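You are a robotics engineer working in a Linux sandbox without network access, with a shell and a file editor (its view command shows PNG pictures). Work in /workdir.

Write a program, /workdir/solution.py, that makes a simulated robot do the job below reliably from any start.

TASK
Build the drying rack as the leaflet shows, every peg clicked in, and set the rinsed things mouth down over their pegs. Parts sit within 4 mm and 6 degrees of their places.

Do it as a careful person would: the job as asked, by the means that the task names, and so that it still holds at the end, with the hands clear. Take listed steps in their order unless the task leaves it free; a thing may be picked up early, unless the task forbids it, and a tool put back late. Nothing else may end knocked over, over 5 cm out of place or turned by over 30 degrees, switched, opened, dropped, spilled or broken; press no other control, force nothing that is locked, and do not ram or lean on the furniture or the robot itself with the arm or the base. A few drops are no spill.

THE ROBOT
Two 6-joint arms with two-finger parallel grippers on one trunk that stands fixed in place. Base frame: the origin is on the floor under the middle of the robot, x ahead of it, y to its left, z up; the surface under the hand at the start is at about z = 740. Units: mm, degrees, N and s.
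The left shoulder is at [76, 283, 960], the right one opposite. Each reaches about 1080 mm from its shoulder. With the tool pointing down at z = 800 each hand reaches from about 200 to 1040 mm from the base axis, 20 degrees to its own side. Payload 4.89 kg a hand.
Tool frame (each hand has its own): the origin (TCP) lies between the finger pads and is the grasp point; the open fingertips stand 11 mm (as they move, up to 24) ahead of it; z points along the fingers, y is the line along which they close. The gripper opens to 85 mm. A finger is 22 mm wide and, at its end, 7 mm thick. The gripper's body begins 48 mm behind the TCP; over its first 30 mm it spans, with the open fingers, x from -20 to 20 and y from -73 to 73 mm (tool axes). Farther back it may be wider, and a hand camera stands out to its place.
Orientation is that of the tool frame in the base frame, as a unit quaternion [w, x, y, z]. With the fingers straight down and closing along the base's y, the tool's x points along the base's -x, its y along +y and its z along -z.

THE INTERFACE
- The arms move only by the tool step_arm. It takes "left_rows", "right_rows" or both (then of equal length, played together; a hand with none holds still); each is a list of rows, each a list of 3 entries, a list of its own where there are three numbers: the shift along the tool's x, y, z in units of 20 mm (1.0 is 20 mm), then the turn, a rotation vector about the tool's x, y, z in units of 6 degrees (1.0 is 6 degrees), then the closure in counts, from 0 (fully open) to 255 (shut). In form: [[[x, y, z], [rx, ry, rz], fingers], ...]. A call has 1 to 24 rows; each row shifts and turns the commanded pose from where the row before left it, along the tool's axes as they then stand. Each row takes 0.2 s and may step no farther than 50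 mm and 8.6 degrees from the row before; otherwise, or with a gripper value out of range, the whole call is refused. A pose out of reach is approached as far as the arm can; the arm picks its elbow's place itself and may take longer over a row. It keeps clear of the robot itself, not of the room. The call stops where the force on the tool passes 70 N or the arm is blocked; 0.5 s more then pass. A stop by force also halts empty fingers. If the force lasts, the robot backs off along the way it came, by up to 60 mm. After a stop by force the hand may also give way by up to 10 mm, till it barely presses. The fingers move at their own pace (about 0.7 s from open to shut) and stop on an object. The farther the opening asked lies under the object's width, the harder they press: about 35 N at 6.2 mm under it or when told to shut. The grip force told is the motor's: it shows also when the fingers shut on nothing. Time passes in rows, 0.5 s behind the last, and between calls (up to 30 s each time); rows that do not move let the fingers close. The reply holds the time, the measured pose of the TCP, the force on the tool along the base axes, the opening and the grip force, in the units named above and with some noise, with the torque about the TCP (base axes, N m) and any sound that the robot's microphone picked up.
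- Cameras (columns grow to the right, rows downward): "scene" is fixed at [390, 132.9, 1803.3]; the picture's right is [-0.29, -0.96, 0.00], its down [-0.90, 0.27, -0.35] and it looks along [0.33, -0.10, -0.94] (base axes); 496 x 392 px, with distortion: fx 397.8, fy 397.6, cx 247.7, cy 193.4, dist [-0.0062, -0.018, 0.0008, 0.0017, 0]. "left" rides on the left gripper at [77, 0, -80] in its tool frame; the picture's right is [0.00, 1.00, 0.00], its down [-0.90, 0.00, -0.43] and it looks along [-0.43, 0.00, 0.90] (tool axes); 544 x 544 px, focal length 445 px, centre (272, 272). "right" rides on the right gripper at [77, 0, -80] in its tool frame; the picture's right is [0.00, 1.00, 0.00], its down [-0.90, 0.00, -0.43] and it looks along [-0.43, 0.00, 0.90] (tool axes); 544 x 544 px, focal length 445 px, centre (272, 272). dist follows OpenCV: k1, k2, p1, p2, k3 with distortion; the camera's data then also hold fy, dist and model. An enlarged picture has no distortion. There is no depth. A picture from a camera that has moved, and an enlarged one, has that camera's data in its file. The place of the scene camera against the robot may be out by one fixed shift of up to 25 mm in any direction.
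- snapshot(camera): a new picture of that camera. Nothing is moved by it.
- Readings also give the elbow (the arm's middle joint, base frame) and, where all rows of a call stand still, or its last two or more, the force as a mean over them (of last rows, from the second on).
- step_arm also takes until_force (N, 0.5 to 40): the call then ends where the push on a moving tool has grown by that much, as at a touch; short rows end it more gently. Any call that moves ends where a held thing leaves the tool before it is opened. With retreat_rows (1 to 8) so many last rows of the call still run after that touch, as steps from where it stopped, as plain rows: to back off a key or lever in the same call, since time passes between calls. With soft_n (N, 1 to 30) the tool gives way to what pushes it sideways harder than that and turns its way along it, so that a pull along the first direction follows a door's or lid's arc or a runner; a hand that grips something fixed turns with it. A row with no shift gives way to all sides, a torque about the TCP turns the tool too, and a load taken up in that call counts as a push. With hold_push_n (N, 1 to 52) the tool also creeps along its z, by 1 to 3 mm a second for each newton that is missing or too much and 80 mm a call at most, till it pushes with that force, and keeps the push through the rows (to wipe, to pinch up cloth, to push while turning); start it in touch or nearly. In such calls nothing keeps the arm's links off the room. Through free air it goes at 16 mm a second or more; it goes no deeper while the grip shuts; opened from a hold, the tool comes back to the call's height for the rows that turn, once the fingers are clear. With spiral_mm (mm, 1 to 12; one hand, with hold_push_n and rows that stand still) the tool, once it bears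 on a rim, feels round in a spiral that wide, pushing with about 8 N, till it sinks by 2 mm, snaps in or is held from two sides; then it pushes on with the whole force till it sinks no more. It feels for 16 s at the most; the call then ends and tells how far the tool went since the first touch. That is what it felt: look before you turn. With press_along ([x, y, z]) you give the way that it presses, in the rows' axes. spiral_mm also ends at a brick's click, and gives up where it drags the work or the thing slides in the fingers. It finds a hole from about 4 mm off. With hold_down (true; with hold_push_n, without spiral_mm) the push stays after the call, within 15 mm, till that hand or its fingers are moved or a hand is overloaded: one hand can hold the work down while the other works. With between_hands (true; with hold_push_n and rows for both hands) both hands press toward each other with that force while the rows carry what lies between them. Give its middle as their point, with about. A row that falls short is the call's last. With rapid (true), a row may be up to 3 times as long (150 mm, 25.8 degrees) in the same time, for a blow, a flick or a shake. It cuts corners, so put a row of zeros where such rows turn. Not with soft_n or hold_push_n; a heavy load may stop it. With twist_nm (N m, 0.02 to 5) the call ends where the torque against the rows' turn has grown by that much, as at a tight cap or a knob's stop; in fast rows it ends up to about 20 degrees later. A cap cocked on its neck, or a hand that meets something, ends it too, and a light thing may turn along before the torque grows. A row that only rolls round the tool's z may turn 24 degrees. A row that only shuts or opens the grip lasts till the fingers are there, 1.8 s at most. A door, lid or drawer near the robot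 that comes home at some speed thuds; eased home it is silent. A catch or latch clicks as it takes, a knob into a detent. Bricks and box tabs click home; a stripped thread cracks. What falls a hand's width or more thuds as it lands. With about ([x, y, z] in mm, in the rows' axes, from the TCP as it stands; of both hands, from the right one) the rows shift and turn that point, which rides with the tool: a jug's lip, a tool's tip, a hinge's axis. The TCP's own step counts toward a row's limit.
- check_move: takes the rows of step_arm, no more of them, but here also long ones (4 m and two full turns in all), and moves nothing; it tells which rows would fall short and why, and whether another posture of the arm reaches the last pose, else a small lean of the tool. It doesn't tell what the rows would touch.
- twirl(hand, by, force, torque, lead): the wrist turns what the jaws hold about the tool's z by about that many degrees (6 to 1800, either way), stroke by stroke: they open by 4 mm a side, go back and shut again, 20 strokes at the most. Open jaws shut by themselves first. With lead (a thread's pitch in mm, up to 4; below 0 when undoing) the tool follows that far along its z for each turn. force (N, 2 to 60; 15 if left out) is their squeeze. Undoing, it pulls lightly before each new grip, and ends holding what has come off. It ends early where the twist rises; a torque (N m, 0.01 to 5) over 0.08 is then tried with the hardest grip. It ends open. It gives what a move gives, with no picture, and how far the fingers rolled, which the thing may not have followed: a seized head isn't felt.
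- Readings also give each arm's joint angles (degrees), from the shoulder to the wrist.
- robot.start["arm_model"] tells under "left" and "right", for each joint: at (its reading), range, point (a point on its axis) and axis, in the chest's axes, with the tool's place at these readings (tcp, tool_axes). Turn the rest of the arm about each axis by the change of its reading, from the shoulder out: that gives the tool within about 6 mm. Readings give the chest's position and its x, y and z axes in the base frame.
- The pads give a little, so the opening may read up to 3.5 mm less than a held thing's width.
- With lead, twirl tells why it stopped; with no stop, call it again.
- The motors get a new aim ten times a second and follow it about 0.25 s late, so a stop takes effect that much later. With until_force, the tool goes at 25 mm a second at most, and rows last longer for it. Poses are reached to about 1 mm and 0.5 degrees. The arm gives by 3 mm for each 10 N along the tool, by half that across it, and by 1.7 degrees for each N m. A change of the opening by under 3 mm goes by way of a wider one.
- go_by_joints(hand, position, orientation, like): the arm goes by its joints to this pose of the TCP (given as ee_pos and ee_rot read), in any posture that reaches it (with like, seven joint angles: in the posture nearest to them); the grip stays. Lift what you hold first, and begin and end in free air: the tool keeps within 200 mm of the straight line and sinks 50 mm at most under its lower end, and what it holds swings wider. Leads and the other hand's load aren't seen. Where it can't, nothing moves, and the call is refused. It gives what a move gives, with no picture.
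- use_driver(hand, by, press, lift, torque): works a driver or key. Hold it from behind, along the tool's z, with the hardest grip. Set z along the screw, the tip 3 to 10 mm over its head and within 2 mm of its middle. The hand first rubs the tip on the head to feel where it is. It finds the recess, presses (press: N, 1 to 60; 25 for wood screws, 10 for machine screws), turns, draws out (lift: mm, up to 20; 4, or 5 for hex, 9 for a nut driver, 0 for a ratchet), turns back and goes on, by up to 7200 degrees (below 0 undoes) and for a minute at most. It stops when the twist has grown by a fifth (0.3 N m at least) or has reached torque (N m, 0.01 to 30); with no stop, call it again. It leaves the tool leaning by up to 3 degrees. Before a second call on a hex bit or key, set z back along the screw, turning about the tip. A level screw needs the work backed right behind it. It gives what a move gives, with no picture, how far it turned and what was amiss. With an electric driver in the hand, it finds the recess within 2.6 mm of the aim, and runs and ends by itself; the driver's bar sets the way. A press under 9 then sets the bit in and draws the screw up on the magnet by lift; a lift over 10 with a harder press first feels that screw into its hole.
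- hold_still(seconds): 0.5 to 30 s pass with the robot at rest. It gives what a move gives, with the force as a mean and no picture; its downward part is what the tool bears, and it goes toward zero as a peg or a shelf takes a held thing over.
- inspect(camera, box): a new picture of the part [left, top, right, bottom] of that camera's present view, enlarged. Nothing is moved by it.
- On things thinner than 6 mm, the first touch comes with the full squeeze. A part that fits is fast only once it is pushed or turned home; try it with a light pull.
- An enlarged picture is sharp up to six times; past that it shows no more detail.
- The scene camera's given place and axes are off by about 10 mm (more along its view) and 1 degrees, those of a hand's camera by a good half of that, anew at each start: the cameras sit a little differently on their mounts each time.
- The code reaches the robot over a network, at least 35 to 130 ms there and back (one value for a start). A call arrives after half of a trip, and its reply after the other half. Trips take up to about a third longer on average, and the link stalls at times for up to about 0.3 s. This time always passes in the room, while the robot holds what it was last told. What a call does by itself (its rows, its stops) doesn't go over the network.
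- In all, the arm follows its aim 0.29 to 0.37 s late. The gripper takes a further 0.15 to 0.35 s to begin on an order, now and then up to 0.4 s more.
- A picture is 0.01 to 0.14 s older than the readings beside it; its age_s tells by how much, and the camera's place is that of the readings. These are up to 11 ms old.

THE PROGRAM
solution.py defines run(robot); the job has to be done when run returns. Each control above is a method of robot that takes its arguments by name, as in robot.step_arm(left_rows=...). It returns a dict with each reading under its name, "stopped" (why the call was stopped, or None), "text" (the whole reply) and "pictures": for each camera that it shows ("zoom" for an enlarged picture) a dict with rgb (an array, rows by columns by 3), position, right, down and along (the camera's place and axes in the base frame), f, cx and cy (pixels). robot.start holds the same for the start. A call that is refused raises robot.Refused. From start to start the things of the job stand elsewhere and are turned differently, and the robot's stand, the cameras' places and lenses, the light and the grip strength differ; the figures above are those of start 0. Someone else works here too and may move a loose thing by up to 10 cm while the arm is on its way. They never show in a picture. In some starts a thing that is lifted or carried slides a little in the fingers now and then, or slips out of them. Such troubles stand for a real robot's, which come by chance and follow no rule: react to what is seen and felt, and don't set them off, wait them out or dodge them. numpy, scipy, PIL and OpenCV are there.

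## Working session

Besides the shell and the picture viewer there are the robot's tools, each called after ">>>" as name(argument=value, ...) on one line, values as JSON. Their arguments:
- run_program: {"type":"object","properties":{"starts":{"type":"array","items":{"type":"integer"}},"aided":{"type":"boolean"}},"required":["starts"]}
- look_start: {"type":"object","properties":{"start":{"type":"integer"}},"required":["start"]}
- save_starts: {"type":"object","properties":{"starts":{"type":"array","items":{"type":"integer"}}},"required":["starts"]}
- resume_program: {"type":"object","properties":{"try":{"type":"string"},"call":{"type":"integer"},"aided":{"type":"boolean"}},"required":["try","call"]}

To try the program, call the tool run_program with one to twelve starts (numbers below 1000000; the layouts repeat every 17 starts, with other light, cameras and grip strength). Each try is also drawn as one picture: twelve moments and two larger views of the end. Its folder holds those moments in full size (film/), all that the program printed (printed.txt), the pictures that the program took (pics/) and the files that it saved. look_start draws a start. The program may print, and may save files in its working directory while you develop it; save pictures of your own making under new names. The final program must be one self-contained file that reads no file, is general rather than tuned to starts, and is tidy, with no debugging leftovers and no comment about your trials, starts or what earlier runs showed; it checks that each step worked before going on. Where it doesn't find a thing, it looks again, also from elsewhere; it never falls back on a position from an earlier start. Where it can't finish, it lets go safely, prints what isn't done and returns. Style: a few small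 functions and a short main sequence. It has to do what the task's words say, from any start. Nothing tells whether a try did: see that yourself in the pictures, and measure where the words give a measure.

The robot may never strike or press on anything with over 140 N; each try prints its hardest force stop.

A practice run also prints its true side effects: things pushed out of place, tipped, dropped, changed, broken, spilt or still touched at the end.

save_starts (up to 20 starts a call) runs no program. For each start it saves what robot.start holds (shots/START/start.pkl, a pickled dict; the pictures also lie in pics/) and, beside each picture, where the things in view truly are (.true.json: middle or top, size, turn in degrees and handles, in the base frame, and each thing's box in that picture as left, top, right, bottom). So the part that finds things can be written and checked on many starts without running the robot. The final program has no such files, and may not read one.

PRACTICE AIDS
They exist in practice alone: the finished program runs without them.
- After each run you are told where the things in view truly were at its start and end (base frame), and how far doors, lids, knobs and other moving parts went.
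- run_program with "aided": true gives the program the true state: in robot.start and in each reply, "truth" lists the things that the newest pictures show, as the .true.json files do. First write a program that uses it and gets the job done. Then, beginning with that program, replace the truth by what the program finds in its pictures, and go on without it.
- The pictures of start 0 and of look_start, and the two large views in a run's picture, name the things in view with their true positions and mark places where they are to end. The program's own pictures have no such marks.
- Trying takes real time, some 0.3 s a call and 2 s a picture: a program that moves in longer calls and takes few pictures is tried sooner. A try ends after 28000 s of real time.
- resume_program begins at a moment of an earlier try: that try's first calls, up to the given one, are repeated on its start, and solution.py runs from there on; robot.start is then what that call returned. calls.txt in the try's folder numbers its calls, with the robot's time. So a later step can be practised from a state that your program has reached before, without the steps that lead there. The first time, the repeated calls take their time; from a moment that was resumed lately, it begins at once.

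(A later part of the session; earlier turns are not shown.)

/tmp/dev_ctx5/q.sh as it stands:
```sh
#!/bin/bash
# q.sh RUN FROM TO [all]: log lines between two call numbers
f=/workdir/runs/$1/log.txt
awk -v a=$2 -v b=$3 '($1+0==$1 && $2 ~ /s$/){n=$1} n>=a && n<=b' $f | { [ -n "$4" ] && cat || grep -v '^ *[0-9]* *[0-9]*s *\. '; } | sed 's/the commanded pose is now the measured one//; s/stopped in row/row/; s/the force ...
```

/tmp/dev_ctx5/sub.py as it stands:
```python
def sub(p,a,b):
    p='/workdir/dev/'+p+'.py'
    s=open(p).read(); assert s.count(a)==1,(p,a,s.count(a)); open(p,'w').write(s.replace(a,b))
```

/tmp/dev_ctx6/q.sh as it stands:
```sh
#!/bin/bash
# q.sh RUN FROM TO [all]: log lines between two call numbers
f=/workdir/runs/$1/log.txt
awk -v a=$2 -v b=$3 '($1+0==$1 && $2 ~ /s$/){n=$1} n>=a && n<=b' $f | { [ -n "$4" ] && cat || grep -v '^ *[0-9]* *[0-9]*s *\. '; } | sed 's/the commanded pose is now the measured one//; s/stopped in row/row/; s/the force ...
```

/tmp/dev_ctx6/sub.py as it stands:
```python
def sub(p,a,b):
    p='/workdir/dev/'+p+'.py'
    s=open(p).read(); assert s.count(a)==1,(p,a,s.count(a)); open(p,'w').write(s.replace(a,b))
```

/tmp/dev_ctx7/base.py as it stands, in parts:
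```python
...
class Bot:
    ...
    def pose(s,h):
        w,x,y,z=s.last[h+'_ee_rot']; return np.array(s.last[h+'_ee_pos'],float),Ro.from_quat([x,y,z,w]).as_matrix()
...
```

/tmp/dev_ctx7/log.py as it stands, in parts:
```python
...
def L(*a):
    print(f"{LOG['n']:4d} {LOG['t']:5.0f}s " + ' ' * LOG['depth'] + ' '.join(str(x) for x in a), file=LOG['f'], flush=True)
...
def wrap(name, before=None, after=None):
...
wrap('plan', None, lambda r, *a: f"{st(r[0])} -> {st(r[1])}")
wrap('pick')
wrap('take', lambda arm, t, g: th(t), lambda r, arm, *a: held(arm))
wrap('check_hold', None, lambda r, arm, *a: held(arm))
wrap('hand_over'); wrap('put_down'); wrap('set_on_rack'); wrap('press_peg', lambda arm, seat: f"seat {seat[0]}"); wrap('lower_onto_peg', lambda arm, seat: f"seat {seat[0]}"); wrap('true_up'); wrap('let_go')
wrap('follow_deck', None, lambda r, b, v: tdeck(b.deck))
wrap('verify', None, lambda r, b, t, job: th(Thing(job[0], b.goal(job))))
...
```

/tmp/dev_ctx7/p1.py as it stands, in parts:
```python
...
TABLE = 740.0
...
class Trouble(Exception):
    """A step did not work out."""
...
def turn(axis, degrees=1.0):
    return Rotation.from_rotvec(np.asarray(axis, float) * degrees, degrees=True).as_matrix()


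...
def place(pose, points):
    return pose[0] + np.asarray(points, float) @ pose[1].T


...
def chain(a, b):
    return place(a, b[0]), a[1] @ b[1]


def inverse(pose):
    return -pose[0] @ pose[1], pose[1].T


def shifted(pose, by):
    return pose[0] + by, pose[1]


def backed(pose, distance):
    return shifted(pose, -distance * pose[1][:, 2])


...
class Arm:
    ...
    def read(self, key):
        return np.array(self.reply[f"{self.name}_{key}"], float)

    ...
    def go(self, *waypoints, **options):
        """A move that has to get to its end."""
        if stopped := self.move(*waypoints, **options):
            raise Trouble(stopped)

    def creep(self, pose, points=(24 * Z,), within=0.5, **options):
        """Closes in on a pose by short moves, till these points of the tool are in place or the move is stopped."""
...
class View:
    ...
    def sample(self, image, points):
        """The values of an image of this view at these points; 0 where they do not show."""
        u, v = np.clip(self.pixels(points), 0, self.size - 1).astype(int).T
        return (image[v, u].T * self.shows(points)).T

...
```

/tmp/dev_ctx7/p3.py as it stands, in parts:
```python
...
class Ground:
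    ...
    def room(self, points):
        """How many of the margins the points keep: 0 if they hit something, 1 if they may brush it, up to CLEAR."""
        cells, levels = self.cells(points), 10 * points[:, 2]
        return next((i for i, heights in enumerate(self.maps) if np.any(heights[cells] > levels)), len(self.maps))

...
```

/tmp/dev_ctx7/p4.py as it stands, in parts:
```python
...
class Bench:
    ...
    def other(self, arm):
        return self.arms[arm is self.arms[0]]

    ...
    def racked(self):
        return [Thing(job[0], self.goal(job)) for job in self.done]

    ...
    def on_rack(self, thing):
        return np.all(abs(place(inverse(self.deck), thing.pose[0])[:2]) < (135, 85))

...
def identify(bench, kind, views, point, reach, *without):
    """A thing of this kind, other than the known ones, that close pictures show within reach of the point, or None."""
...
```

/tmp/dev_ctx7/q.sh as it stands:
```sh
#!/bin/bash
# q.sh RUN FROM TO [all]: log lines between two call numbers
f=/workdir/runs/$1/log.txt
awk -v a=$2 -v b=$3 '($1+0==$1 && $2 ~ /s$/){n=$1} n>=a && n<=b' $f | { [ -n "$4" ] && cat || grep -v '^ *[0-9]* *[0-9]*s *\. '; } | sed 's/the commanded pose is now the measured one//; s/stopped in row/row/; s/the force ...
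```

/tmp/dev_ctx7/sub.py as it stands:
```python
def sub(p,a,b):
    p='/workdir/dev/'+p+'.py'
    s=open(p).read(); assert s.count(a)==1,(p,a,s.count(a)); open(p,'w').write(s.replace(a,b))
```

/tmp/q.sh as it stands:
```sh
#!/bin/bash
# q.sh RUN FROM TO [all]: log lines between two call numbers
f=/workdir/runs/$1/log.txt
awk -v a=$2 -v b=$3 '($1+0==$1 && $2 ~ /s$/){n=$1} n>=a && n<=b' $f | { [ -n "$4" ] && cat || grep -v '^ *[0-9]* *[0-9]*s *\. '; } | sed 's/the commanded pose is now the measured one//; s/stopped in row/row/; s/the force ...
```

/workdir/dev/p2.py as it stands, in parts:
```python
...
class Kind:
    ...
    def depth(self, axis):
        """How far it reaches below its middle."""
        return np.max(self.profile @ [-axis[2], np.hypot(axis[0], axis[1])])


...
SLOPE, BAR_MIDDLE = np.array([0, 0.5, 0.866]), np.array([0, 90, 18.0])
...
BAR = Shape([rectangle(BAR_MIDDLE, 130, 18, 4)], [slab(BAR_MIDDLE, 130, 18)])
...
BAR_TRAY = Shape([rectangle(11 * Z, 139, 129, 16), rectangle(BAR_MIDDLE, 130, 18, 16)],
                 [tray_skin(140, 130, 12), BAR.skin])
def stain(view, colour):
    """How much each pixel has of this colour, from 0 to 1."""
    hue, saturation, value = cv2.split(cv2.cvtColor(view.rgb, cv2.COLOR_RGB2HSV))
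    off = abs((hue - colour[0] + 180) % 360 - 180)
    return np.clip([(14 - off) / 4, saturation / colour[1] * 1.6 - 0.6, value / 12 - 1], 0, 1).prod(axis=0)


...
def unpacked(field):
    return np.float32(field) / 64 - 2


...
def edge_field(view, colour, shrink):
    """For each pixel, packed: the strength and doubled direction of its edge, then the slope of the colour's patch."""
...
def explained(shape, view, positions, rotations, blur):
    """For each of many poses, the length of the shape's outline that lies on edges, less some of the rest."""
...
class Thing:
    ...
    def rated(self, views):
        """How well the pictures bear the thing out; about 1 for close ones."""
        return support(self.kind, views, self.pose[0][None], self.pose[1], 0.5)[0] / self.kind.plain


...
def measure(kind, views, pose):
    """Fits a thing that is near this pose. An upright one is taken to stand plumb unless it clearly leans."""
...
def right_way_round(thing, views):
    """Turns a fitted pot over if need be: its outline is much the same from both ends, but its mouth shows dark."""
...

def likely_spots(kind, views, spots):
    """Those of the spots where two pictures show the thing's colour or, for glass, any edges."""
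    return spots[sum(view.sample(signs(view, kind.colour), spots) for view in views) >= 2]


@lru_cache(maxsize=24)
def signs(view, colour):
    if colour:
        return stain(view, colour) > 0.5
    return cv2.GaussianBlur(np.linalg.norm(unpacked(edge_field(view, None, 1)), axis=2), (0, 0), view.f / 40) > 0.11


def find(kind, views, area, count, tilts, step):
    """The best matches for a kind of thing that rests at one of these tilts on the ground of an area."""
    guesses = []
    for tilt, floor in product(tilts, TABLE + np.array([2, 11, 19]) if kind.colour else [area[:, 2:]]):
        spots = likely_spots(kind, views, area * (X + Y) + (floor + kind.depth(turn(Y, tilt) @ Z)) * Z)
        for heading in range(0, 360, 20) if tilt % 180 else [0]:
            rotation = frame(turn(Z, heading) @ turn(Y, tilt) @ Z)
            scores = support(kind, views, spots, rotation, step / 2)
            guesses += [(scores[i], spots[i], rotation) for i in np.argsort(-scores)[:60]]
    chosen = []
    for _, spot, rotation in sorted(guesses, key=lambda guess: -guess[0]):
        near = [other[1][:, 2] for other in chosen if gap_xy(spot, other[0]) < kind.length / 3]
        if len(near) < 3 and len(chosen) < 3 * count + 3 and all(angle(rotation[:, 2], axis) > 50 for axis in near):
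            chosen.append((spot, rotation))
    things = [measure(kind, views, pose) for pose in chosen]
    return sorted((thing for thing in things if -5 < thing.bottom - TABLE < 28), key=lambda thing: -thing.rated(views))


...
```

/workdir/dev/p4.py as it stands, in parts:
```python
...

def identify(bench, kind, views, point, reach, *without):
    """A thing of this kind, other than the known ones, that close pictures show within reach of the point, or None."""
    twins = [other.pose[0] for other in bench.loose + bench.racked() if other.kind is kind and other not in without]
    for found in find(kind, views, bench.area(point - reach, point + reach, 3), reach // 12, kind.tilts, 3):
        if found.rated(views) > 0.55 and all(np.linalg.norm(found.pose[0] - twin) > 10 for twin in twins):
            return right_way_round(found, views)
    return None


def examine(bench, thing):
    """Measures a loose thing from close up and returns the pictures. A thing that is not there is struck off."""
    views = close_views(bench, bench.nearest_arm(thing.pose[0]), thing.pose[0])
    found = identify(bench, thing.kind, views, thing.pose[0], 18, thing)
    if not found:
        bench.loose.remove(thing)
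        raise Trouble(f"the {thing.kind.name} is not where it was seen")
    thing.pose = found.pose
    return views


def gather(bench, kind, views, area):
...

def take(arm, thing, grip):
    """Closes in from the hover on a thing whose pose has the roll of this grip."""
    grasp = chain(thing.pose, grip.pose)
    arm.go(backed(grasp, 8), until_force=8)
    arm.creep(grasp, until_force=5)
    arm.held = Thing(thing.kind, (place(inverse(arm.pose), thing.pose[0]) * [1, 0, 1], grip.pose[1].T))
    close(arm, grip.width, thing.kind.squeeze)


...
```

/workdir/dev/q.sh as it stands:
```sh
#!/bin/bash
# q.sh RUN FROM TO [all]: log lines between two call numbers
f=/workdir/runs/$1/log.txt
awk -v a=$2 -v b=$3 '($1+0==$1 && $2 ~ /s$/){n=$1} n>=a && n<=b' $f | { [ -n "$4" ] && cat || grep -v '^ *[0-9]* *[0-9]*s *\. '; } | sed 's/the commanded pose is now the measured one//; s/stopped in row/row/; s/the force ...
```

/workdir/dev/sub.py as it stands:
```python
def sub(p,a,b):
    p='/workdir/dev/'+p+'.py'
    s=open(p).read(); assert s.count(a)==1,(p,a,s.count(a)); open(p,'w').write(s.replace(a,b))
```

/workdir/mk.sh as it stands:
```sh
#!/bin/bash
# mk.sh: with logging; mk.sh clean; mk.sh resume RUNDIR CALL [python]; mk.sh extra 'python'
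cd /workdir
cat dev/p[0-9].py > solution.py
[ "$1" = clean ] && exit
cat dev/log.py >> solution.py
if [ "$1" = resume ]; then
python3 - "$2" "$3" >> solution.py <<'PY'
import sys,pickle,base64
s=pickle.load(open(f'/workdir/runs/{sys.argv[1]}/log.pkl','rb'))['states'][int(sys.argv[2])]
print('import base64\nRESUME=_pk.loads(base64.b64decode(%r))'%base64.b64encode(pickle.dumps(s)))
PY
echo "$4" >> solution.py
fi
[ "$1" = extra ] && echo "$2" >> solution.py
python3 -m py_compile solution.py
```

```bash
cd /workdir; python3 - <<'E'
exec(open('dev/sub.py').read())
sub('p2','''def likely_spots(kind, views, spots):
    """Those of the spots where two pictures show the thing's colour or, for glass, any edges."""
    return spots[sum(view.sample(signs(view, kind.colour), spots) for view in views) >= 2]


@lru_cache(maxsize=24)
def signs(view, colour):
    if colour:
        return stain(view, colour) > 0.5
    return cv2.GaussianBlur(np.linalg.norm(unpacked(edge_field(view, None, 1)), axis=2), (0, 0), view.f / 40) > 0.11


def find(kind, views, area, count, tilts, step):
    """The best matches for a kind of thing that rests at one of these tilts on the ground of an area."""
    guesses = []
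    for tilt, floor in product(tilts, TABLE + np.array([2, 11, 19]) if kind.colour else [area[:, 2:]]):
        spots = likely_spots(kind, views, area * (X + Y) + (floor + kind.depth(turn(Y, tilt) @ Z)) * Z)
''','''def find(kind, views, area, count, tilts, step, hints=()):
    """The best matches for a kind of thing that rests at one of these tilts in an area, or near a hinted pose."""
    guesses, patches = [], [(view, stain(view, kind.colour) > 0.5) for view in views if kind.colour]
    for tilt, floor in product(tilts, TABLE + np.array([2, 11, 19]) if kind.colour else [area[:, 2:]]):
        spots = area * (X + Y) + (floor + kind.depth(turn(Y, tilt) @ Z)) * Z
        if patches:
            spots = spots[sum(view.sample(patch, spots) for view, patch in patches) >= 2]
''')
sub('p2','things = [measure(kind, views, pose) for pose in chosen]','things = [measure(kind, views, pose) for pose in (*chosen, *hints)]')
sub('p4','''def identify(bench, kind, views, point, reach, *without):
    """A thing of this kind, other than the known ones, that close pictures show within reach of the point, or None."""
    twins = [other.pose[0] for other in bench.loose + bench.racked() if other.kind is kind and other not in without]
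    for found in find(kind, views, bench.area(point - reach, point + reach, 3), reach // 12, kind.tilts, 3):
        if found.rated(views) > 0.55 and all(np.linalg.norm(found.pose[0] - twin) > 10 for twin in twins):
            return right_way_round(found, views)
    return None
''','''def identify(bench, kind, views, point, reach, *expected):
    """An expected or a new thing of this kind that close pictures show within reach of the point, or None."""
    twins = [other.pose[0] for other in bench.loose + bench.racked() if other.kind is kind and other not in expected]
    area = bench.area(point - reach, point + reach, 3)
    for found in find(kind, views, area, reach // 12, kind.tilts, 3, [thing.pose for thing in expected]):
        clear = found.rated(views) > (0.55 if bench.on_rack(found) else 0.47)
        if clear and all(np.linalg.norm(found.pose[0] - twin) > 10 for twin in twins):
            return right_way_round(found, views)
    return None


def follow_bar(bench, views, point):
    """Corrects the tray's place from close pictures of a point at its bar, where the fingers have little room."""
    tray, shifts = bench.fixtures[BAR_TRAY], np.arange(-4, 4.1, 0.25)
    if np.all(abs(place(inverse(tray), point) - BAR_MIDDLE)[:2] < (135, 35)):
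        positions, rotations = place(tray, np.outer(shifts, Y)), np.tile(tray[1], (len(shifts), 1, 1))
        scores = sum(explained(BAR, view, positions, rotations, 0.45) for view in views) - 3 * shifts ** 2
        bench.fixtures[BAR_TRAY] = positions[scores.argmax()], tray[1]
''')
sub('p4','''    thing.pose = found.pose
    return views
''','''    thing.pose = found.pose
    follow_bar(bench, views, thing.pose[0])
    return views
''')
sub('p4','''def take(arm, thing, grip):
    """Closes in from the hover on a thing whose pose has the roll of this grip."""
    grasp = chain(thing.pose, grip.pose)
    arm.go(backed(grasp, 8), until_force=8)
    arm.creep(grasp, until_force=5)
    arm.held''','''def reach_in(arm, grasp):
    """Closes in from the hover, and a little to the side if a finger stubs on something."""
    arm.go(backed(grasp, 17), until_force=6)
    for aside in (0 * X, 1.3 * X, -1.3 * X, 1.3 * Y, -1.3 * Y):
        for back in (10, 0):
            arm.creep(backed(shifted(grasp, grasp[1] @ aside), back), until_force=4)
        if np.linalg.norm(arm.pose[0] - grasp[0]) < 3.5:
            return
    raise Trouble("the fingers do not get down to the thing")


def take(arm, thing, grip):
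    """Grips a thing whose pose has the roll of this grip."""
    reach_in(arm, chain(thing.pose, grip.pose))
    arm.held''')
sub('log',"wrap('pick')","wrap('pick')\n_fb = follow_bar\ndef follow_bar(b, v, p):\n    a = b.fixtures[BAR_TRAY]; _fb(b, v, p); d = (b.fixtures[BAR_TRAY][0] - a[0]) @ a[1]\n    if a is not b.fixtures[BAR_TRAY]: L('   bar shift', d)")
E
grep -n "signs\|likely_spots" dev/p*.py dev/log.py; grep -n "_getframe" dev/log.py | cut -c1-100; awk 'length>120' dev/p[0-9].py; sed -n '/^def find/,/^def strange_detail/p' dev/p2.py
```

```text
125:    if _sys._getframe(1).f_code.co_name in ('pick', 'check_hold', 'verify', 'identify') and (r >
def find(kind, views, area, count, tilts, step, hints=()):
    """The best matches for a kind of thing that rests at one of these tilts in an area, or near a hinted pose."""
    guesses, patches = [], [(view, stain(view, kind.colour) > 0.5) for view in views if kind.colour]
    for tilt, floor in product(tilts, TABLE + np.array([2, 11, 19]) if kind.colour else [area[:, 2:]]):
        spots = area * (X + Y) + (floor + kind.depth(turn(Y, tilt) @ Z)) * Z
        if patches:
            spots = spots[sum(view.sample(patch, spots) for view, patch in patches) >= 2]
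        for heading in range(0, 360, 20) if tilt % 180 else [0]:
            rotation = frame(turn(Z, heading) @ turn(Y, tilt) @ Z)
            scores = support(kind, views, spots, rotation, step / 2)
            guesses += [(scores[i], spots[i], rotation) for i in np.argsort(-scores)[:60]]
    chosen = []
    for _, spot, rotation in sorted(guesses, key=lambda guess: -guess[0]):
        near = [other[1][:, 2] for other in chosen if gap_xy(spot, other[0]) < kind.length / 3]
        if len(near) < 3 and len(chosen) < 3 * count + 3 and all(angle(rotation[:, 2], axis) > 50 for axis in near):
            chosen.append((spot, rotation))
    things = [measure(kind, views, pose) for pose in (*chosen, *hints)]
    return sorted((thing for thing in things if -5 < thing.bottom - TABLE < 28), key=lambda thing: -thing.rated(views))


def strange_detail(view, known):
```

```bash
cd /workdir; python3 - <<'E'
exec(open('dev/sub.py').read())
sub('p4','arm.go(backed(grasp, 17), until_force=6)','arm.go(backed(grasp, 18), until_force=8)')
sub('p4','for back in (10, 0):','for back in (12, 0):')
E
./mk.sh extra "ONLY=[4,5,6]"
```

```text
(no output)
```

>>> run_program(starts=[78,95,112,129,146,163], aided=true)

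```text
start 78: the program ran to its end; ended at 828 s after 471 calls; force stops 0; side effects: none; picture: runs/034_start78/film.png
truly, at the start (base frame, mm): drip tray middle [615.0, -88.0, 748.0], turned -90.0 degrees; peg deck middle [540.0, 278.0, 765.0], turned -21.0 degrees; rinsed bottle middle [821.0, -372.0, 780.0], turned -140.0 degrees; rinsed bottle middle [722.0, -409.0, 784.0], turned -94.0 degrees; rinsed bottle middle [517.0, -557.0, 780.0], turned 8.0 degrees; rinsed bottle middle [839.0, -446.0, 780.0], turned -155.0 degrees; measuring cup middle [636.0, -321.0, 765.0], turned -97.0 degrees; yellow funnel middle [395.0, -200.0, 768.0], turned -97.0 degrees; lens pot middle [478.0, -88.0, 758.0], turned 62.0 degrees; tall peg middle [817.0, 311.0, 771.0], turned 16.0 degrees; tall peg middle [784.0, 400.0, 771.0], turned 60.0 degrees; tall peg middle [489.0, 87.0, 771.0], turned 157.0 degrees; tall peg middle [789.0, 210.0, 771.0], turned -12.0 degrees; short peg middle [844.0, 228.0, 756.0], turned -130.0 degrees; short peg middle [572.0, 95.0, 756.0], turned -144.0 degrees; short peg middle [766.0, 320.0, 751.0], turned -176.0 degrees
truly, at the end (base frame, mm): drip tray middle [615.0, -88.0, 748.0], turned -90.0 degrees; peg deck middle [614.0, -88.0, 763.0], turned -90.0 degrees; rinsed bottle middle [821.0, -372.0, 780.0], turned -140.0 degrees; rinsed bottle middle [722.0, -409.0, 784.0], turned -94.0 degrees; rinsed bottle middle [517.0, -557.0, 780.0], turned 8.0 degrees; rinsed bottle middle [839.0, -446.0, 780.0], turned -155.0 degrees; measuring cup middle [636.0, -321.0, 765.0], turned -97.0 degrees; yellow funnel middle [395.0, -200.0, 768.0], turned -97.0 degrees; lens pot middle [478.0, -88.0, 758.0], turned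 62.0 degrees; tall peg middle [489.0, 87.0, 771.0], turned 157.0 degrees; tall peg middle [789.0, 210.0, 771.0], turned -12.0 degrees; short peg middle [575.0, -88.0, 768.0], turned 150.0 degrees; short peg middle [574.0, -8.0, 768.0], turned -154.0 degrees; short peg middle [575.0, -168.0, 768.0], turned 66.0 degrees; job tray middle [635.0, -363.0, 746.0], turned -81.0 degrees; face cloth middle [558.0, -858.0, 759.0], its own corners [[604.0, -958.0, 743.0], [611.0, -822.0, 746.0], [521.0, -730.0, 743.0], [482.0, -910.0, 744.0]], 32% lying open
Trouble: stopped in row 9 (left hand): the held thing left the tool; the commanded pose is now the measured one.
Trouble: the fingers did not close on the thing.
Trouble: stopped in row 3 (left hand): the held thing left the tool; the commanded pose is now the measured one.
Trouble: stopped in row 7 (left hand): the held thing left the tool; the commanded pose is now the measured one.

start 95: the program ran to its end; ended at 621 s after 337 calls; force stops 0; side effects: none; picture: runs/034_start95/film.png
truly, at the start (base frame, mm): drip tray middle [615.0, -88.0, 748.0], turned -90.0 degrees; peg deck middle [540.0, 277.0, 765.0], turned -21.0 degrees; rinsed bottle middle [821.0, -373.0, 780.0], turned -140.0 degrees; rinsed bottle middle [721.0, -409.0, 784.0], turned -94.0 degrees; rinsed bottle middle [838.0, -447.0, 780.0], turned -155.0 degrees; measuring cup middle [636.0, -321.0, 765.0], turned -97.0 degrees; yellow funnel middle [395.0, -200.0, 768.0], turned -97.0 degrees; lens pot middle [478.0, -88.0, 758.0], turned 62.0 degrees; tall peg middle [817.0, 311.0, 771.0], turned 16.0 degrees; tall peg middle [785.0, 400.0, 771.0], turned 60.0 degrees; tall peg middle [489.0, 87.0, 771.0], turned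 157.0 degrees; tall peg middle [790.0, 210.0, 771.0], turned -12.0 degrees; short peg middle [844.0, 228.0, 756.0], turned -130.0 degrees; short peg middle [572.0, 95.0, 756.0], turned -144.0 degrees; short peg middle [766.0, 320.0, 751.0], turned -176.0 degrees; job tray middle [635.0, -363.0, 746.0], turned -81.0 degrees
truly, at the end (base frame, mm): drip tray middle [615.0, -88.0, 748.0], turned -90.0 degrees; peg deck middle [614.0, -89.0, 763.0], turned -90.0 degrees; rinsed bottle middle [821.0, -373.0, 780.0], turned -140.0 degrees; rinsed bottle middle [721.0, -409.0, 784.0], turned -94.0 degrees; rinsed bottle middle [517.0, -557.0, 780.0], turned 8.0 degrees; rinsed bottle middle [838.0, -447.0, 780.0], turned -155.0 degrees; measuring cup middle [636.0, -321.0, 765.0], turned -97.0 degrees; yellow funnel middle [395.0, -200.0, 768.0], turned -97.0 degrees; lens pot middle [478.0, -88.0, 758.0], turned 62.0 degrees; tall peg middle [817.0, 311.0, 771.0], turned 16.0 degrees; tall peg middle [785.0, 400.0, 771.0], turned 60.0 degrees; tall peg middle [489.0, 87.0, 771.0], turned 157.0 degrees; tall peg middle [790.0, 210.0, 771.0], turned -12.0 degrees; short peg middle [574.0, -90.0, 768.0], turned 178.0 degrees; short peg middle [574.0, -10.0, 768.0], turned -154.0 degrees; short peg middle [575.0, -169.0, 768.0], turned -2.0 degrees
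Trouble: the fingers did not close on the thing.
Trouble: stopped in row 3 (left hand): the held thing left the tool; the commanded pose is now the measured one.

start 112: the program ran to its end; ended at 682 s after 377 calls; force stops 0; side effects: none; picture: runs/034_start112/film.png
truly, at the start (base frame, mm): drip tray middle [615.0, -88.0, 748.0], turned -90.0 degrees; peg deck middle [540.0, 277.0, 765.0], turned -21.0 degrees; rinsed bottle middle [821.0, -373.0, 780.0], turned -140.0 degrees; rinsed bottle middle [721.0, -409.0, 784.0], turned -94.0 degrees; rinsed bottle middle [517.0, -557.0, 780.0], turned 8.0 degrees; rinsed bottle middle [838.0, -447.0, 780.0], turned -155.0 degrees; measuring cup middle [636.0, -321.0, 765.0], turned -97.0 degrees; yellow funnel middle [395.0, -200.0, 768.0], turned -97.0 degrees; lens pot middle [478.0, -88.0, 758.0], turned 62.0 degrees; tall peg middle [817.0, 311.0, 771.0], turned 16.0 degrees; tall peg middle [785.0, 400.0, 771.0], turned 60.0 degrees; tall peg middle [489.0, 87.0, 771.0], turned 157.0 degrees; tall peg middle [790.0, 210.0, 771.0], turned -12.0 degrees; short peg middle [844.0, 228.0, 756.0], turned -130.0 degrees; short peg middle [572.0, 95.0, 756.0], turned -144.0 degrees; short peg middle [766.0, 320.0, 751.0], turned -176.0 degrees
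truly, at the end (base frame, mm): drip tray middle [615.0, -88.0, 748.0], turned -90.0 degrees; peg deck middle [616.0, -89.0, 763.0], turned -90.0 degrees; rinsed bottle middle [821.0, -373.0, 780.0], turned -140.0 degrees; rinsed bottle middle [721.0, -409.0, 784.0], turned -94.0 degrees; rinsed bottle middle [517.0, -557.0, 780.0], turned 8.0 degrees; rinsed bottle middle [838.0, -447.0, 780.0], turned -155.0 degrees; measuring cup middle [636.0, -321.0, 765.0], turned -97.0 degrees; yellow funnel middle [395.0, -200.0, 768.0], turned -97.0 degrees; lens pot middle [478.0, -88.0, 758.0], turned 62.0 degrees; tall peg middle [817.0, 311.0, 771.0], turned 16.0 degrees; tall peg middle [785.0, 400.0, 771.0], turned 60.0 degrees; tall peg middle [489.0, 87.0, 771.0], turned 157.0 degrees; tall peg middle [790.0, 210.0, 771.0], turned -12.0 degrees; short peg middle [576.0, -89.0, 768.0], turned 150.0 degrees; short peg middle [577.0, -9.0, 768.0], turned -154.0 degrees; short peg middle [576.0, -169.0, 768.0], turned -30.0 degrees
Trouble: the fingers do not get down to the thing.

start 129: the program ran to its end; ended at 464 s after 270 calls; force stops 0; side effects: none; picture: runs/034_start129/film.png
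truly, at the start (base frame, mm): drip tray middle [615.0, -88.0, 748.0], turned -90.0 degrees; peg deck middle [540.0, 277.0, 765.0], turned -21.0 degrees; rinsed bottle middle [821.0, -373.0, 780.0], turned -140.0 degrees; rinsed bottle middle [721.0, -409.0, 784.0], turned -94.0 degrees; rinsed bottle middle [517.0, -557.0, 780.0], turned 8.0 degrees; rinsed bottle middle [838.0, -447.0, 780.0], turned -155.0 degrees; measuring cup middle [636.0, -321.0, 765.0], turned -97.0 degrees; yellow funnel middle [395.0, -200.0, 768.0], turned -97.0 degrees; lens pot middle [478.0, -88.0, 758.0], turned 62.0 degrees; tall peg middle [817.0, 311.0, 771.0], turned 16.0 degrees; tall peg middle [785.0, 400.0, 771.0], turned 60.0 degrees; tall peg middle [489.0, 87.0, 771.0], turned 157.0 degrees; tall peg middle [790.0, 210.0, 771.0], turned -12.0 degrees; short peg middle [844.0, 228.0, 756.0], turned -130.0 degrees; short peg middle [572.0, 95.0, 756.0], turned -144.0 degrees; short peg middle [766.0, 320.0, 751.0], turned -176.0 degrees
truly, at the end (base frame, mm): drip tray middle [615.0, -88.0, 748.0], turned -90.0 degrees; peg deck middle [616.0, -90.0, 763.0], turned -90.0 degrees; rinsed bottle middle [821.0, -373.0, 780.0], turned -140.0 degrees; rinsed bottle middle [721.0, -409.0, 784.0], turned -94.0 degrees; rinsed bottle middle [517.0, -557.0, 780.0], turned 8.0 degrees; rinsed bottle middle [838.0, -447.0, 780.0], turned -155.0 degrees; measuring cup middle [636.0, -321.0, 765.0], turned -97.0 degrees; yellow funnel middle [395.0, -200.0, 768.0], turned -97.0 degrees; lens pot middle [478.0, -88.0, 758.0], turned 62.0 degrees; tall peg middle [817.0, 311.0, 771.0], turned 16.0 degrees; tall peg middle [785.0, 400.0, 771.0], turned 60.0 degrees; tall peg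 middle [489.0, 87.0, 771.0], turned 157.0 degrees; tall peg middle [790.0, 210.0, 771.0], turned -12.0 degrees; short peg middle [576.0, -90.0, 768.0], turned 149.0 degrees; short peg middle [576.0, -10.0, 768.0], turned -153.0 degrees; short peg middle [577.0, -170.0, 768.0], turned -1.0 degrees

start 146: the program ran to its end; ended at 474 s after 255 calls; force stops 0; side effects: none; picture: runs/034_start146/film.png
truly, at the start (base frame, mm): drip tray middle [615.0, -88.0, 748.0], turned -90.0 degrees; peg deck middle [540.0, 277.0, 765.0], turned -21.0 degrees; rinsed bottle middle [821.0, -373.0, 780.0], turned -140.0 degrees; rinsed bottle middle [721.0, -409.0, 784.0], turned -94.0 degrees; rinsed bottle middle [517.0, -557.0, 780.0], turned 8.0 degrees; rinsed bottle middle [838.0, -447.0, 780.0], turned -155.0 degrees; measuring cup middle [636.0, -321.0, 765.0], turned -97.0 degrees; yellow funnel middle [395.0, -200.0, 768.0], turned -97.0 degrees; lens pot middle [478.0, -88.0, 758.0], turned 62.0 degrees; tall peg middle [817.0, 311.0, 771.0], turned 16.0 degrees; tall peg middle [785.0, 400.0, 771.0], turned 60.0 degrees; tall peg middle [489.0, 87.0, 771.0], turned 157.0 degrees; tall peg middle [790.0, 210.0, 771.0], turned -12.0 degrees; short peg middle [844.0, 228.0, 756.0], turned -130.0 degrees; short peg middle [572.0, 95.0, 756.0], turned -144.0 degrees; short peg middle [766.0, 320.0, 751.0], turned -176.0 degrees
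truly, at the end (base frame, mm): drip tray middle [615.0, -88.0, 748.0], turned -90.0 degrees; peg deck middle [616.0, -88.0, 763.0], turned -90.0 degrees; rinsed bottle middle [821.0, -373.0, 780.0], turned -140.0 degrees; rinsed bottle middle [721.0, -409.0, 784.0], turned -94.0 degrees; rinsed bottle middle [517.0, -557.0, 780.0], turned 8.0 degrees; rinsed bottle middle [838.0, -447.0, 780.0], turned -155.0 degrees; measuring cup middle [636.0, -321.0, 765.0], turned -97.0 degrees; yellow funnel middle [395.0, -200.0, 768.0], turned -97.0 degrees; lens pot middle [478.0, -88.0, 758.0], turned 62.0 degrees; short peg middle [577.0, -88.0, 768.0], turned 149.0 degrees; short peg middle [576.0, -8.0, 768.0], turned -153.0 degrees; short peg middle [577.0, -168.0, 768.0], turned 0.0 degrees; job tray middle [635.0, -363.0, 746.0], turned -81.0 degrees; face cloth middle [558.0, -858.0, 759.0], its own corners [[604.0, -959.0, 743.0], [611.0, -822.0, 746.0], [521.0, -730.0, 743.0], [481.0, -910.0, 744.0]], 32% lying open

start 163: the program ran to its end; ended at 457 s after 254 calls; force stops 0; side effects: none; picture: runs/034_start163/film.png
truly, at the start (base frame, mm): drip tray middle [615.0, -88.0, 748.0], turned -90.0 degrees; peg deck middle [540.0, 277.0, 765.0], turned -21.0 degrees; rinsed bottle middle [821.0, -373.0, 780.0], turned -140.0 degrees; rinsed bottle middle [721.0, -409.0, 784.0], turned -94.0 degrees; rinsed bottle middle [838.0, -447.0, 780.0], turned -155.0 degrees; measuring cup middle [636.0, -321.0, 765.0], turned -97.0 degrees; yellow funnel middle [395.0, -200.0, 768.0], turned -97.0 degrees; lens pot middle [478.0, -88.0, 758.0], turned 62.0 degrees; tall peg middle [817.0, 311.0, 771.0], turned 16.0 degrees; tall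 peg middle [785.0, 400.0, 771.0], turned 60.0 degrees; tall peg middle [489.0, 87.0, 771.0], turned 157.0 degrees; tall peg middle [790.0, 210.0, 771.0], turned -12.0 degrees; short peg middle [844.0, 228.0, 756.0], turned -130.0 degrees; short peg middle [572.0, 95.0, 756.0], turned -144.0 degrees; short peg middle [766.0, 320.0, 751.0], turned -176.0 degrees; job tray middle [635.0, 247.0, 749.0], turned -100.0 degrees
truly, at the end (base frame, mm): drip tray middle [615.0, -88.0, 748.0], turned -90.0 degrees; peg deck middle [615.0, -89.0, 763.0], turned -90.0 degrees; rinsed bottle middle [821.0, -373.0, 780.0], turned -140.0 degrees; rinsed bottle middle [721.0, -409.0, 784.0], turned -94.0 degrees; rinsed bottle middle [517.0, -557.0, 780.0], turned 8.0 degrees; rinsed bottle middle [838.0, -447.0, 780.0], turned -155.0 degrees; measuring cup middle [636.0, -321.0, 765.0], turned -97.0 degrees; yellow funnel middle [395.0, -200.0, 768.0], turned -97.0 degrees; lens pot middle [478.0, -88.0, 758.0], turned 62.0 degrees; tall peg middle [817.0, 311.0, 771.0], turned 16.0 degrees; tall peg middle [785.0, 400.0, 771.0], turned 60.0 degrees; tall peg middle [489.0, 87.0, 771.0], turned 157.0 degrees; tall peg middle [790.0, 210.0, 771.0], turned -12.0 degrees; short peg middle [575.0, -89.0, 768.0], turned 150.0 degrees; short peg middle [575.0, -9.0, 768.0], turned -154.0 degrees; short peg middle [575.0, -169.0, 768.0], turned -2.0 degrees
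```

```bash
cd /workdir; for s in 78 95 112 129 146 163; do echo "== $s"; W=170 dev/q.sh 034_start$s 100 999 | grep -E "bar shift|w-[0-9]+ at|!!|touch|take short peg.*tilt (8|9)|held .*tilt (8|9)|fix \[6.. *\.?.? +2|fix \[6[0-9.]+ 2|put_down" ; done
```

```text
== 78
        fix [633.3 247.  740. ] -100
 210   354s      bar shift [-0.   0.7  0. ]
 210   354s   = left w-87 at [766.2 319.3 774.9] tilt 15 gap 50 cost 28 -> None cpu 6.8
 212   368s   take short peg [765.5 320.2 752.5] tilt 95 err [-0.5  0.2  1.5] ttilt 95
 221   380s    !! take the fingers did not close on the thing
 221   380s   !! pick the fingers did not close on the thing
 221   380s   put_down 
 222   382s    !! put_down row 3 (left hand): the held thing left the tool; 
 222   382s   !! free_hands row 3 (left hand): the held thing left the tool; 
        fix [633.3 246.9 740. ] -100
 280   484s      bar shift [0.  0.8 0. ]
 280   484s   = left w-43 at [764.6 320.  774.2] tilt 25 gap 50 cost 28 -> None cpu 6.0
 282   495s   take short peg [764.9 320.  752. ] tilt 95 err [-1.1 -0.   1. ] ttilt 95
 291   507s    = left held [-9.4  0.  21.1] ax [ 0.  57.1  5. ] short peg [765.  320.7 752. ] tilt 95 err [-1.  -0.3  0. ] ttilt 96 gap 31.9 cpu 0.0
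 292   508s  put_down 
 298   522s     > left {'until_force': 2.5} [413.2   6.5 767.9] F [0.  0.1 1.4] gap 31.9 | row 1 (left hand): touch; the commanded pose now lies on the row's line, as far
 308   542s   take short peg [419.3  -0.1 747.7] tilt 95 err [-0.7 -0.1  0.7] ttilt 95
 319   555s    = left held [-20.4  -0.   20.2] ax [-57.3   0.   -0. ] short peg [419.1   0.  747.7] tilt 95 err [-0.9  0.   0.7] ttilt 94 gap 8.0 cpu 0.0
 322   565s   !! hand_over row 7 (left hand): the held thing left the tool; 
        fix [633.3 247.  740. ] -100
 380   667s   = right w-13 at [ 501.6 -113.9  766.6] tilt 6 gap 50 cost 19 -> None cpu 9.6
 382   683s   take short peg [ 497.2 -110.2  746.9] tilt 95 err [ 0.2  0.8 -0.1] ttilt 95
 391   694s    = right held [-3.8  0.  20.2] ax [ 0.  57.3 -0. ] short peg [ 497.4 -109.9  747.4] tilt 95 err [-0.6  0.1 -1.6] ttilt 102 gap 32.6 cpu 0.0
 392   696s  put_down 
 398   708s     > right {'until_force': 2.5} [416.7  -1.1 767. ] F [ 0.4 -0.7  1.7] gap 32.6 | row 1 (right hand): touch; the commanded pose now lies on the row's line, a
 408   730s   take short peg [420.3   0.6 747.6] tilt 95 err [-0.7  0.6  0.6] ttilt 95
 416   741s    = left held [20.7 -0.  19.9] ax [57.3  0.  -0. ] short peg [420.5   0.9 747.6] tilt 94 err [-0.5  0.9  0.6] ttilt 94 gap 7.3 cpu 0.0
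== 95
        fix [633.1 246.8 740. ] -100
 182   328s      bar shift [0.  1.2 0. ]
 182   328s   = left w-92 at [764.7 319.6 774.6] tilt 20 gap 42 cost 28 -> None cpu 7.0
 184   342s   take short peg [765.7 320.1 752.5] tilt 95 err [-0.3  0.1  1.5] ttilt 95
 193   354s    !! take the fingers did not close on the thing
 193   354s   !! pick the fingers did not close on the thing
 193   354s   put_down 
 194   356s    !! put_down row 3 (left hand): the held thing left the tool; 
 194   356s   !! free_hands row 3 (left hand): the held thing left the tool; 
        fix [633.3 247.  740. ] -100
 252   459s      bar shift [-0.   1.3  0. ]
 252   459s   = left w-68 at [764.3 319.  774.2] tilt 25 gap 37 cost 28 -> None cpu 5.9
 255   476s   take short peg [764.5 318.8 752.1] tilt 95 err [-0.5 -0.2  1.1] ttilt 95
 262   486s    = left held [-8.8  0.  20.5] ax [ 0.  57.1  5. ] short peg [764.4 318.9 752. ] tilt 95 err [-0.6 -0.1  1. ] ttilt 97 gap 32.1 cpu 0.0
 263   488s  put_down 
 268   501s     > left {'until_force': 2.5} [413.7   5.5 768.7] F [-0.2  0.4  0.1] gap 32.1 | row 1 (left hand): touch; the commanded pose now lies on the row's line, as 
 278   520s   take short peg [418.7   0.2 747.5] tilt 95 err [-0.3  0.2  0.5] ttilt 95
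 286   531s    = left held [-19.8   0.   20.3] ax [-57.3   0.   -0. ] short peg [419.    0.  747.5] tilt 95 err [-0.   0.   0.5] ttilt 94 gap 7.7 cpu 0.0
== 112
        fix [634.2 246.8 740. ] -100
 205   350s      bar shift [0.  0.2 0. ]
 205   350s   = left w-105 at [766.9 317.4 773.6] tilt 20 gap 42 cost 24 -> None cpu 6.3
 207   363s   take short peg [766.1 319.7 751.7] tilt 94 err [ 0.1 -0.3  0.7] ttilt 95
 210   368s      > left {'until_force': 4} [763.2 318.1 784.3] F [ 0.2 -0.5  1. ] gap 41.8 | row 1 (left hand): touch; the commanded pose now lies on the row's line, as f
 215   373s      > left {'until_force': 4} [765.1 317.3 784.7] F [0.9 0.1 0.2] gap 41.8 | row 1 (left hand): touch; the commanded pose now lies on the row's line, as far 
 217   375s      > left {'until_force': 4} [761.1 319.1 784.6] F [0.2 0.1 0.4] gap 41.8 | row 1 (left hand): touch; the commanded pose now lies on the row's line, as far 
 220   378s      > left {'until_force': 4} [763.6 317.  784.4] F [ 0.2 -0.7  1.8] gap 41.8 | row 1 (left hand): touch; the commanded pose now lies on the row's line, as f
 225   383s      > left {'until_force': 4} [763.4 319.2 784.4] F [ 1.  -0.4  0.2] gap 41.8 | row 1 (left hand): touch; the commanded pose now lies on the row's line, as f
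 225   383s    !! take the fingers do not get down to the thing
 225   383s   !! pick the fingers do not get down to the thing
        fix [639.5 246.5 740. ] -100
 293   520s      bar shift [0.  0.2 0. ]
 293   520s   = left w-98 at [770.5 317.4 774.5] tilt 20 gap 37 cost 28 -> None cpu 6.3
 296   537s   take short peg [772.  317.7 751.7] tilt 95 err [-0.  -0.3  0.7] ttilt 95
 304   548s    = left held [-6.8  0.  22. ] ax [-8.  56.7 -0. ] short peg [771.8 317.8 751.5] tilt 95 err [-0.2 -0.2  0.5] ttilt 94 gap 32.1 cpu 0.0
 305   550s  put_down 
 311   564s     > left {'until_force': 2.5} [422.  280.4 770.7] F [ 0.4 -0.8  0.7] gap 32.1 | row 1 (left hand): touch; the commanded pose now lies on the row's line, as 
 321   588s   take short peg [419.6 280.7 747.3] tilt 95 err [-0.4 -0.3  0.3] ttilt 95
 329   599s    = right held [-20.8   0.   18.9] ax [-57.3   0.   -0. ] short peg [420.3 281.3 747.3] tilt 95 err [0.3 0.3 0.3] ttilt 94 gap 8.0 cpu 0.0
== 129
        fix [636.1 246.6 740. ] -100
 170   284s      > left {'hold_push_n': 22, 'spiral_mm': 3} [576.4 -89.7 788.1] F [1.1 0.2 1.4] gap 12.4 | the left tool went since the first touch: [-0.8, 0.6, -9.1] hea
 182   304s      bar shift [-0. -1.  0.]
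 182   304s   = left w-68 at [765.6 319.1 774.4] tilt 20 gap 37 cost 28 -> None cpu 6.8
 184   318s   take short peg [767.1 319.1 751.2] tilt 94 err [ 1.1 -0.9  0.2] ttilt 95
 189   326s    = left held [-6.3 -0.  21.9] ax [-8.  56.7 -0. ] short peg [767.  319.1 751.3] tilt 94 err [1.  0.1 0.3] ttilt 92 gap 32.5 cpu 0.0
 190   328s  put_down 
 196   341s     > left {'until_force': 2.5} [416.3   5.  768.9] F [0.8 0.4 1.3] gap 32.5 | row 1 (left hand): touch; the commanded pose now lies on the row's line, as far
 206   360s   take short peg [421.   -0.3 747.1] tilt 95 err [ 0.  -0.3  0.1] ttilt 95
 217   374s    = left held [-21.  -0.  20.] ax [-57.3   0.   -0. ] short peg [420.8  -0.2 747.1] tilt 95 err [-0.2 -0.2  0.1] ttilt 94 gap 7.9 cpu 0.0
== 146
        fix [636.2 247.3 740. ] -100
 170   318s      bar shift [-0. -1.  0.]
 170   318s   = left w-102 at [769.  317.1 774.9] tilt 16 gap 50 cost 26 -> None cpu 6.7
 172   331s   take short peg [766.9 319.8 751.6] tilt 94 err [ 0.9 -0.2  0.6] ttilt 95
 181   343s    = left held [-9.   0.  22.4] ax [ 0.  57.3 -0. ] short peg [766.9 319.8 751.6] tilt 95 err [ 0.9 -0.2 -0.4] ttilt 96 gap 31.8 cpu 0.0
 182   345s  put_down 
 188   358s     > left {'until_force': 2.5} [414.9   7.8 769.1] F [ 0.1 -0.7  0.4] gap 31.8 | row 1 (left hand): touch; the commanded pose now lies on the row's line, as 
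 197   373s   take short peg [419.7   0.7 747. ] tilt 94 err [ 0.7 -0.3 -0. ] ttilt 95
 203   382s    = left held [-20.6  -0.   19.3] ax [-57.3   0.   -0. ] short peg [419.5   0.8 746.9] tilt 95 err [ 0.5 -0.2 -0.1] ttilt 94 gap 7.5 cpu 0.0
== 163
        fix [633.7 247.  740. ] -100
 166   293s      bar shift [-0.  1.  0.]
 166   293s   = left w-89 at [764.7 318.9 774.9] tilt 20 gap 50 cost 28 -> None cpu 7.2
 168   306s   take short peg [766.  319.3 752.2] tilt 95 err [-0.  -0.7  1.2] ttilt 95
 176   317s    = left held [-6.4 -0.  21.6] ax [-8.  56.7 -0. ] short peg [765.8 319.1 752.1] tilt 95 err [-0.2  0.1  0.1] ttilt 90 gap 32.4 cpu 0.0
 177   319s  put_down 
 182   332s     > left {'until_force': 2.5} [416.4   5.4 769.2] F [-0.7 -0.3  0. ] gap 32.4 | row 1 (left hand): touch; the commanded pose now lies on the row's line, as 
 191   351s   take short peg [419.2   1.1 747.6] tilt 95 err [-0.8  0.1  0.6] ttilt 95
 199   362s    = left held [-20.3  -0.   19.5] ax [-57.3   0.   -0. ] short peg [418.7   1.4 747.6] tilt 95 err [-1.3 -0.6  0.6] ttilt 94 gap 8.1 cpu 0.0
```

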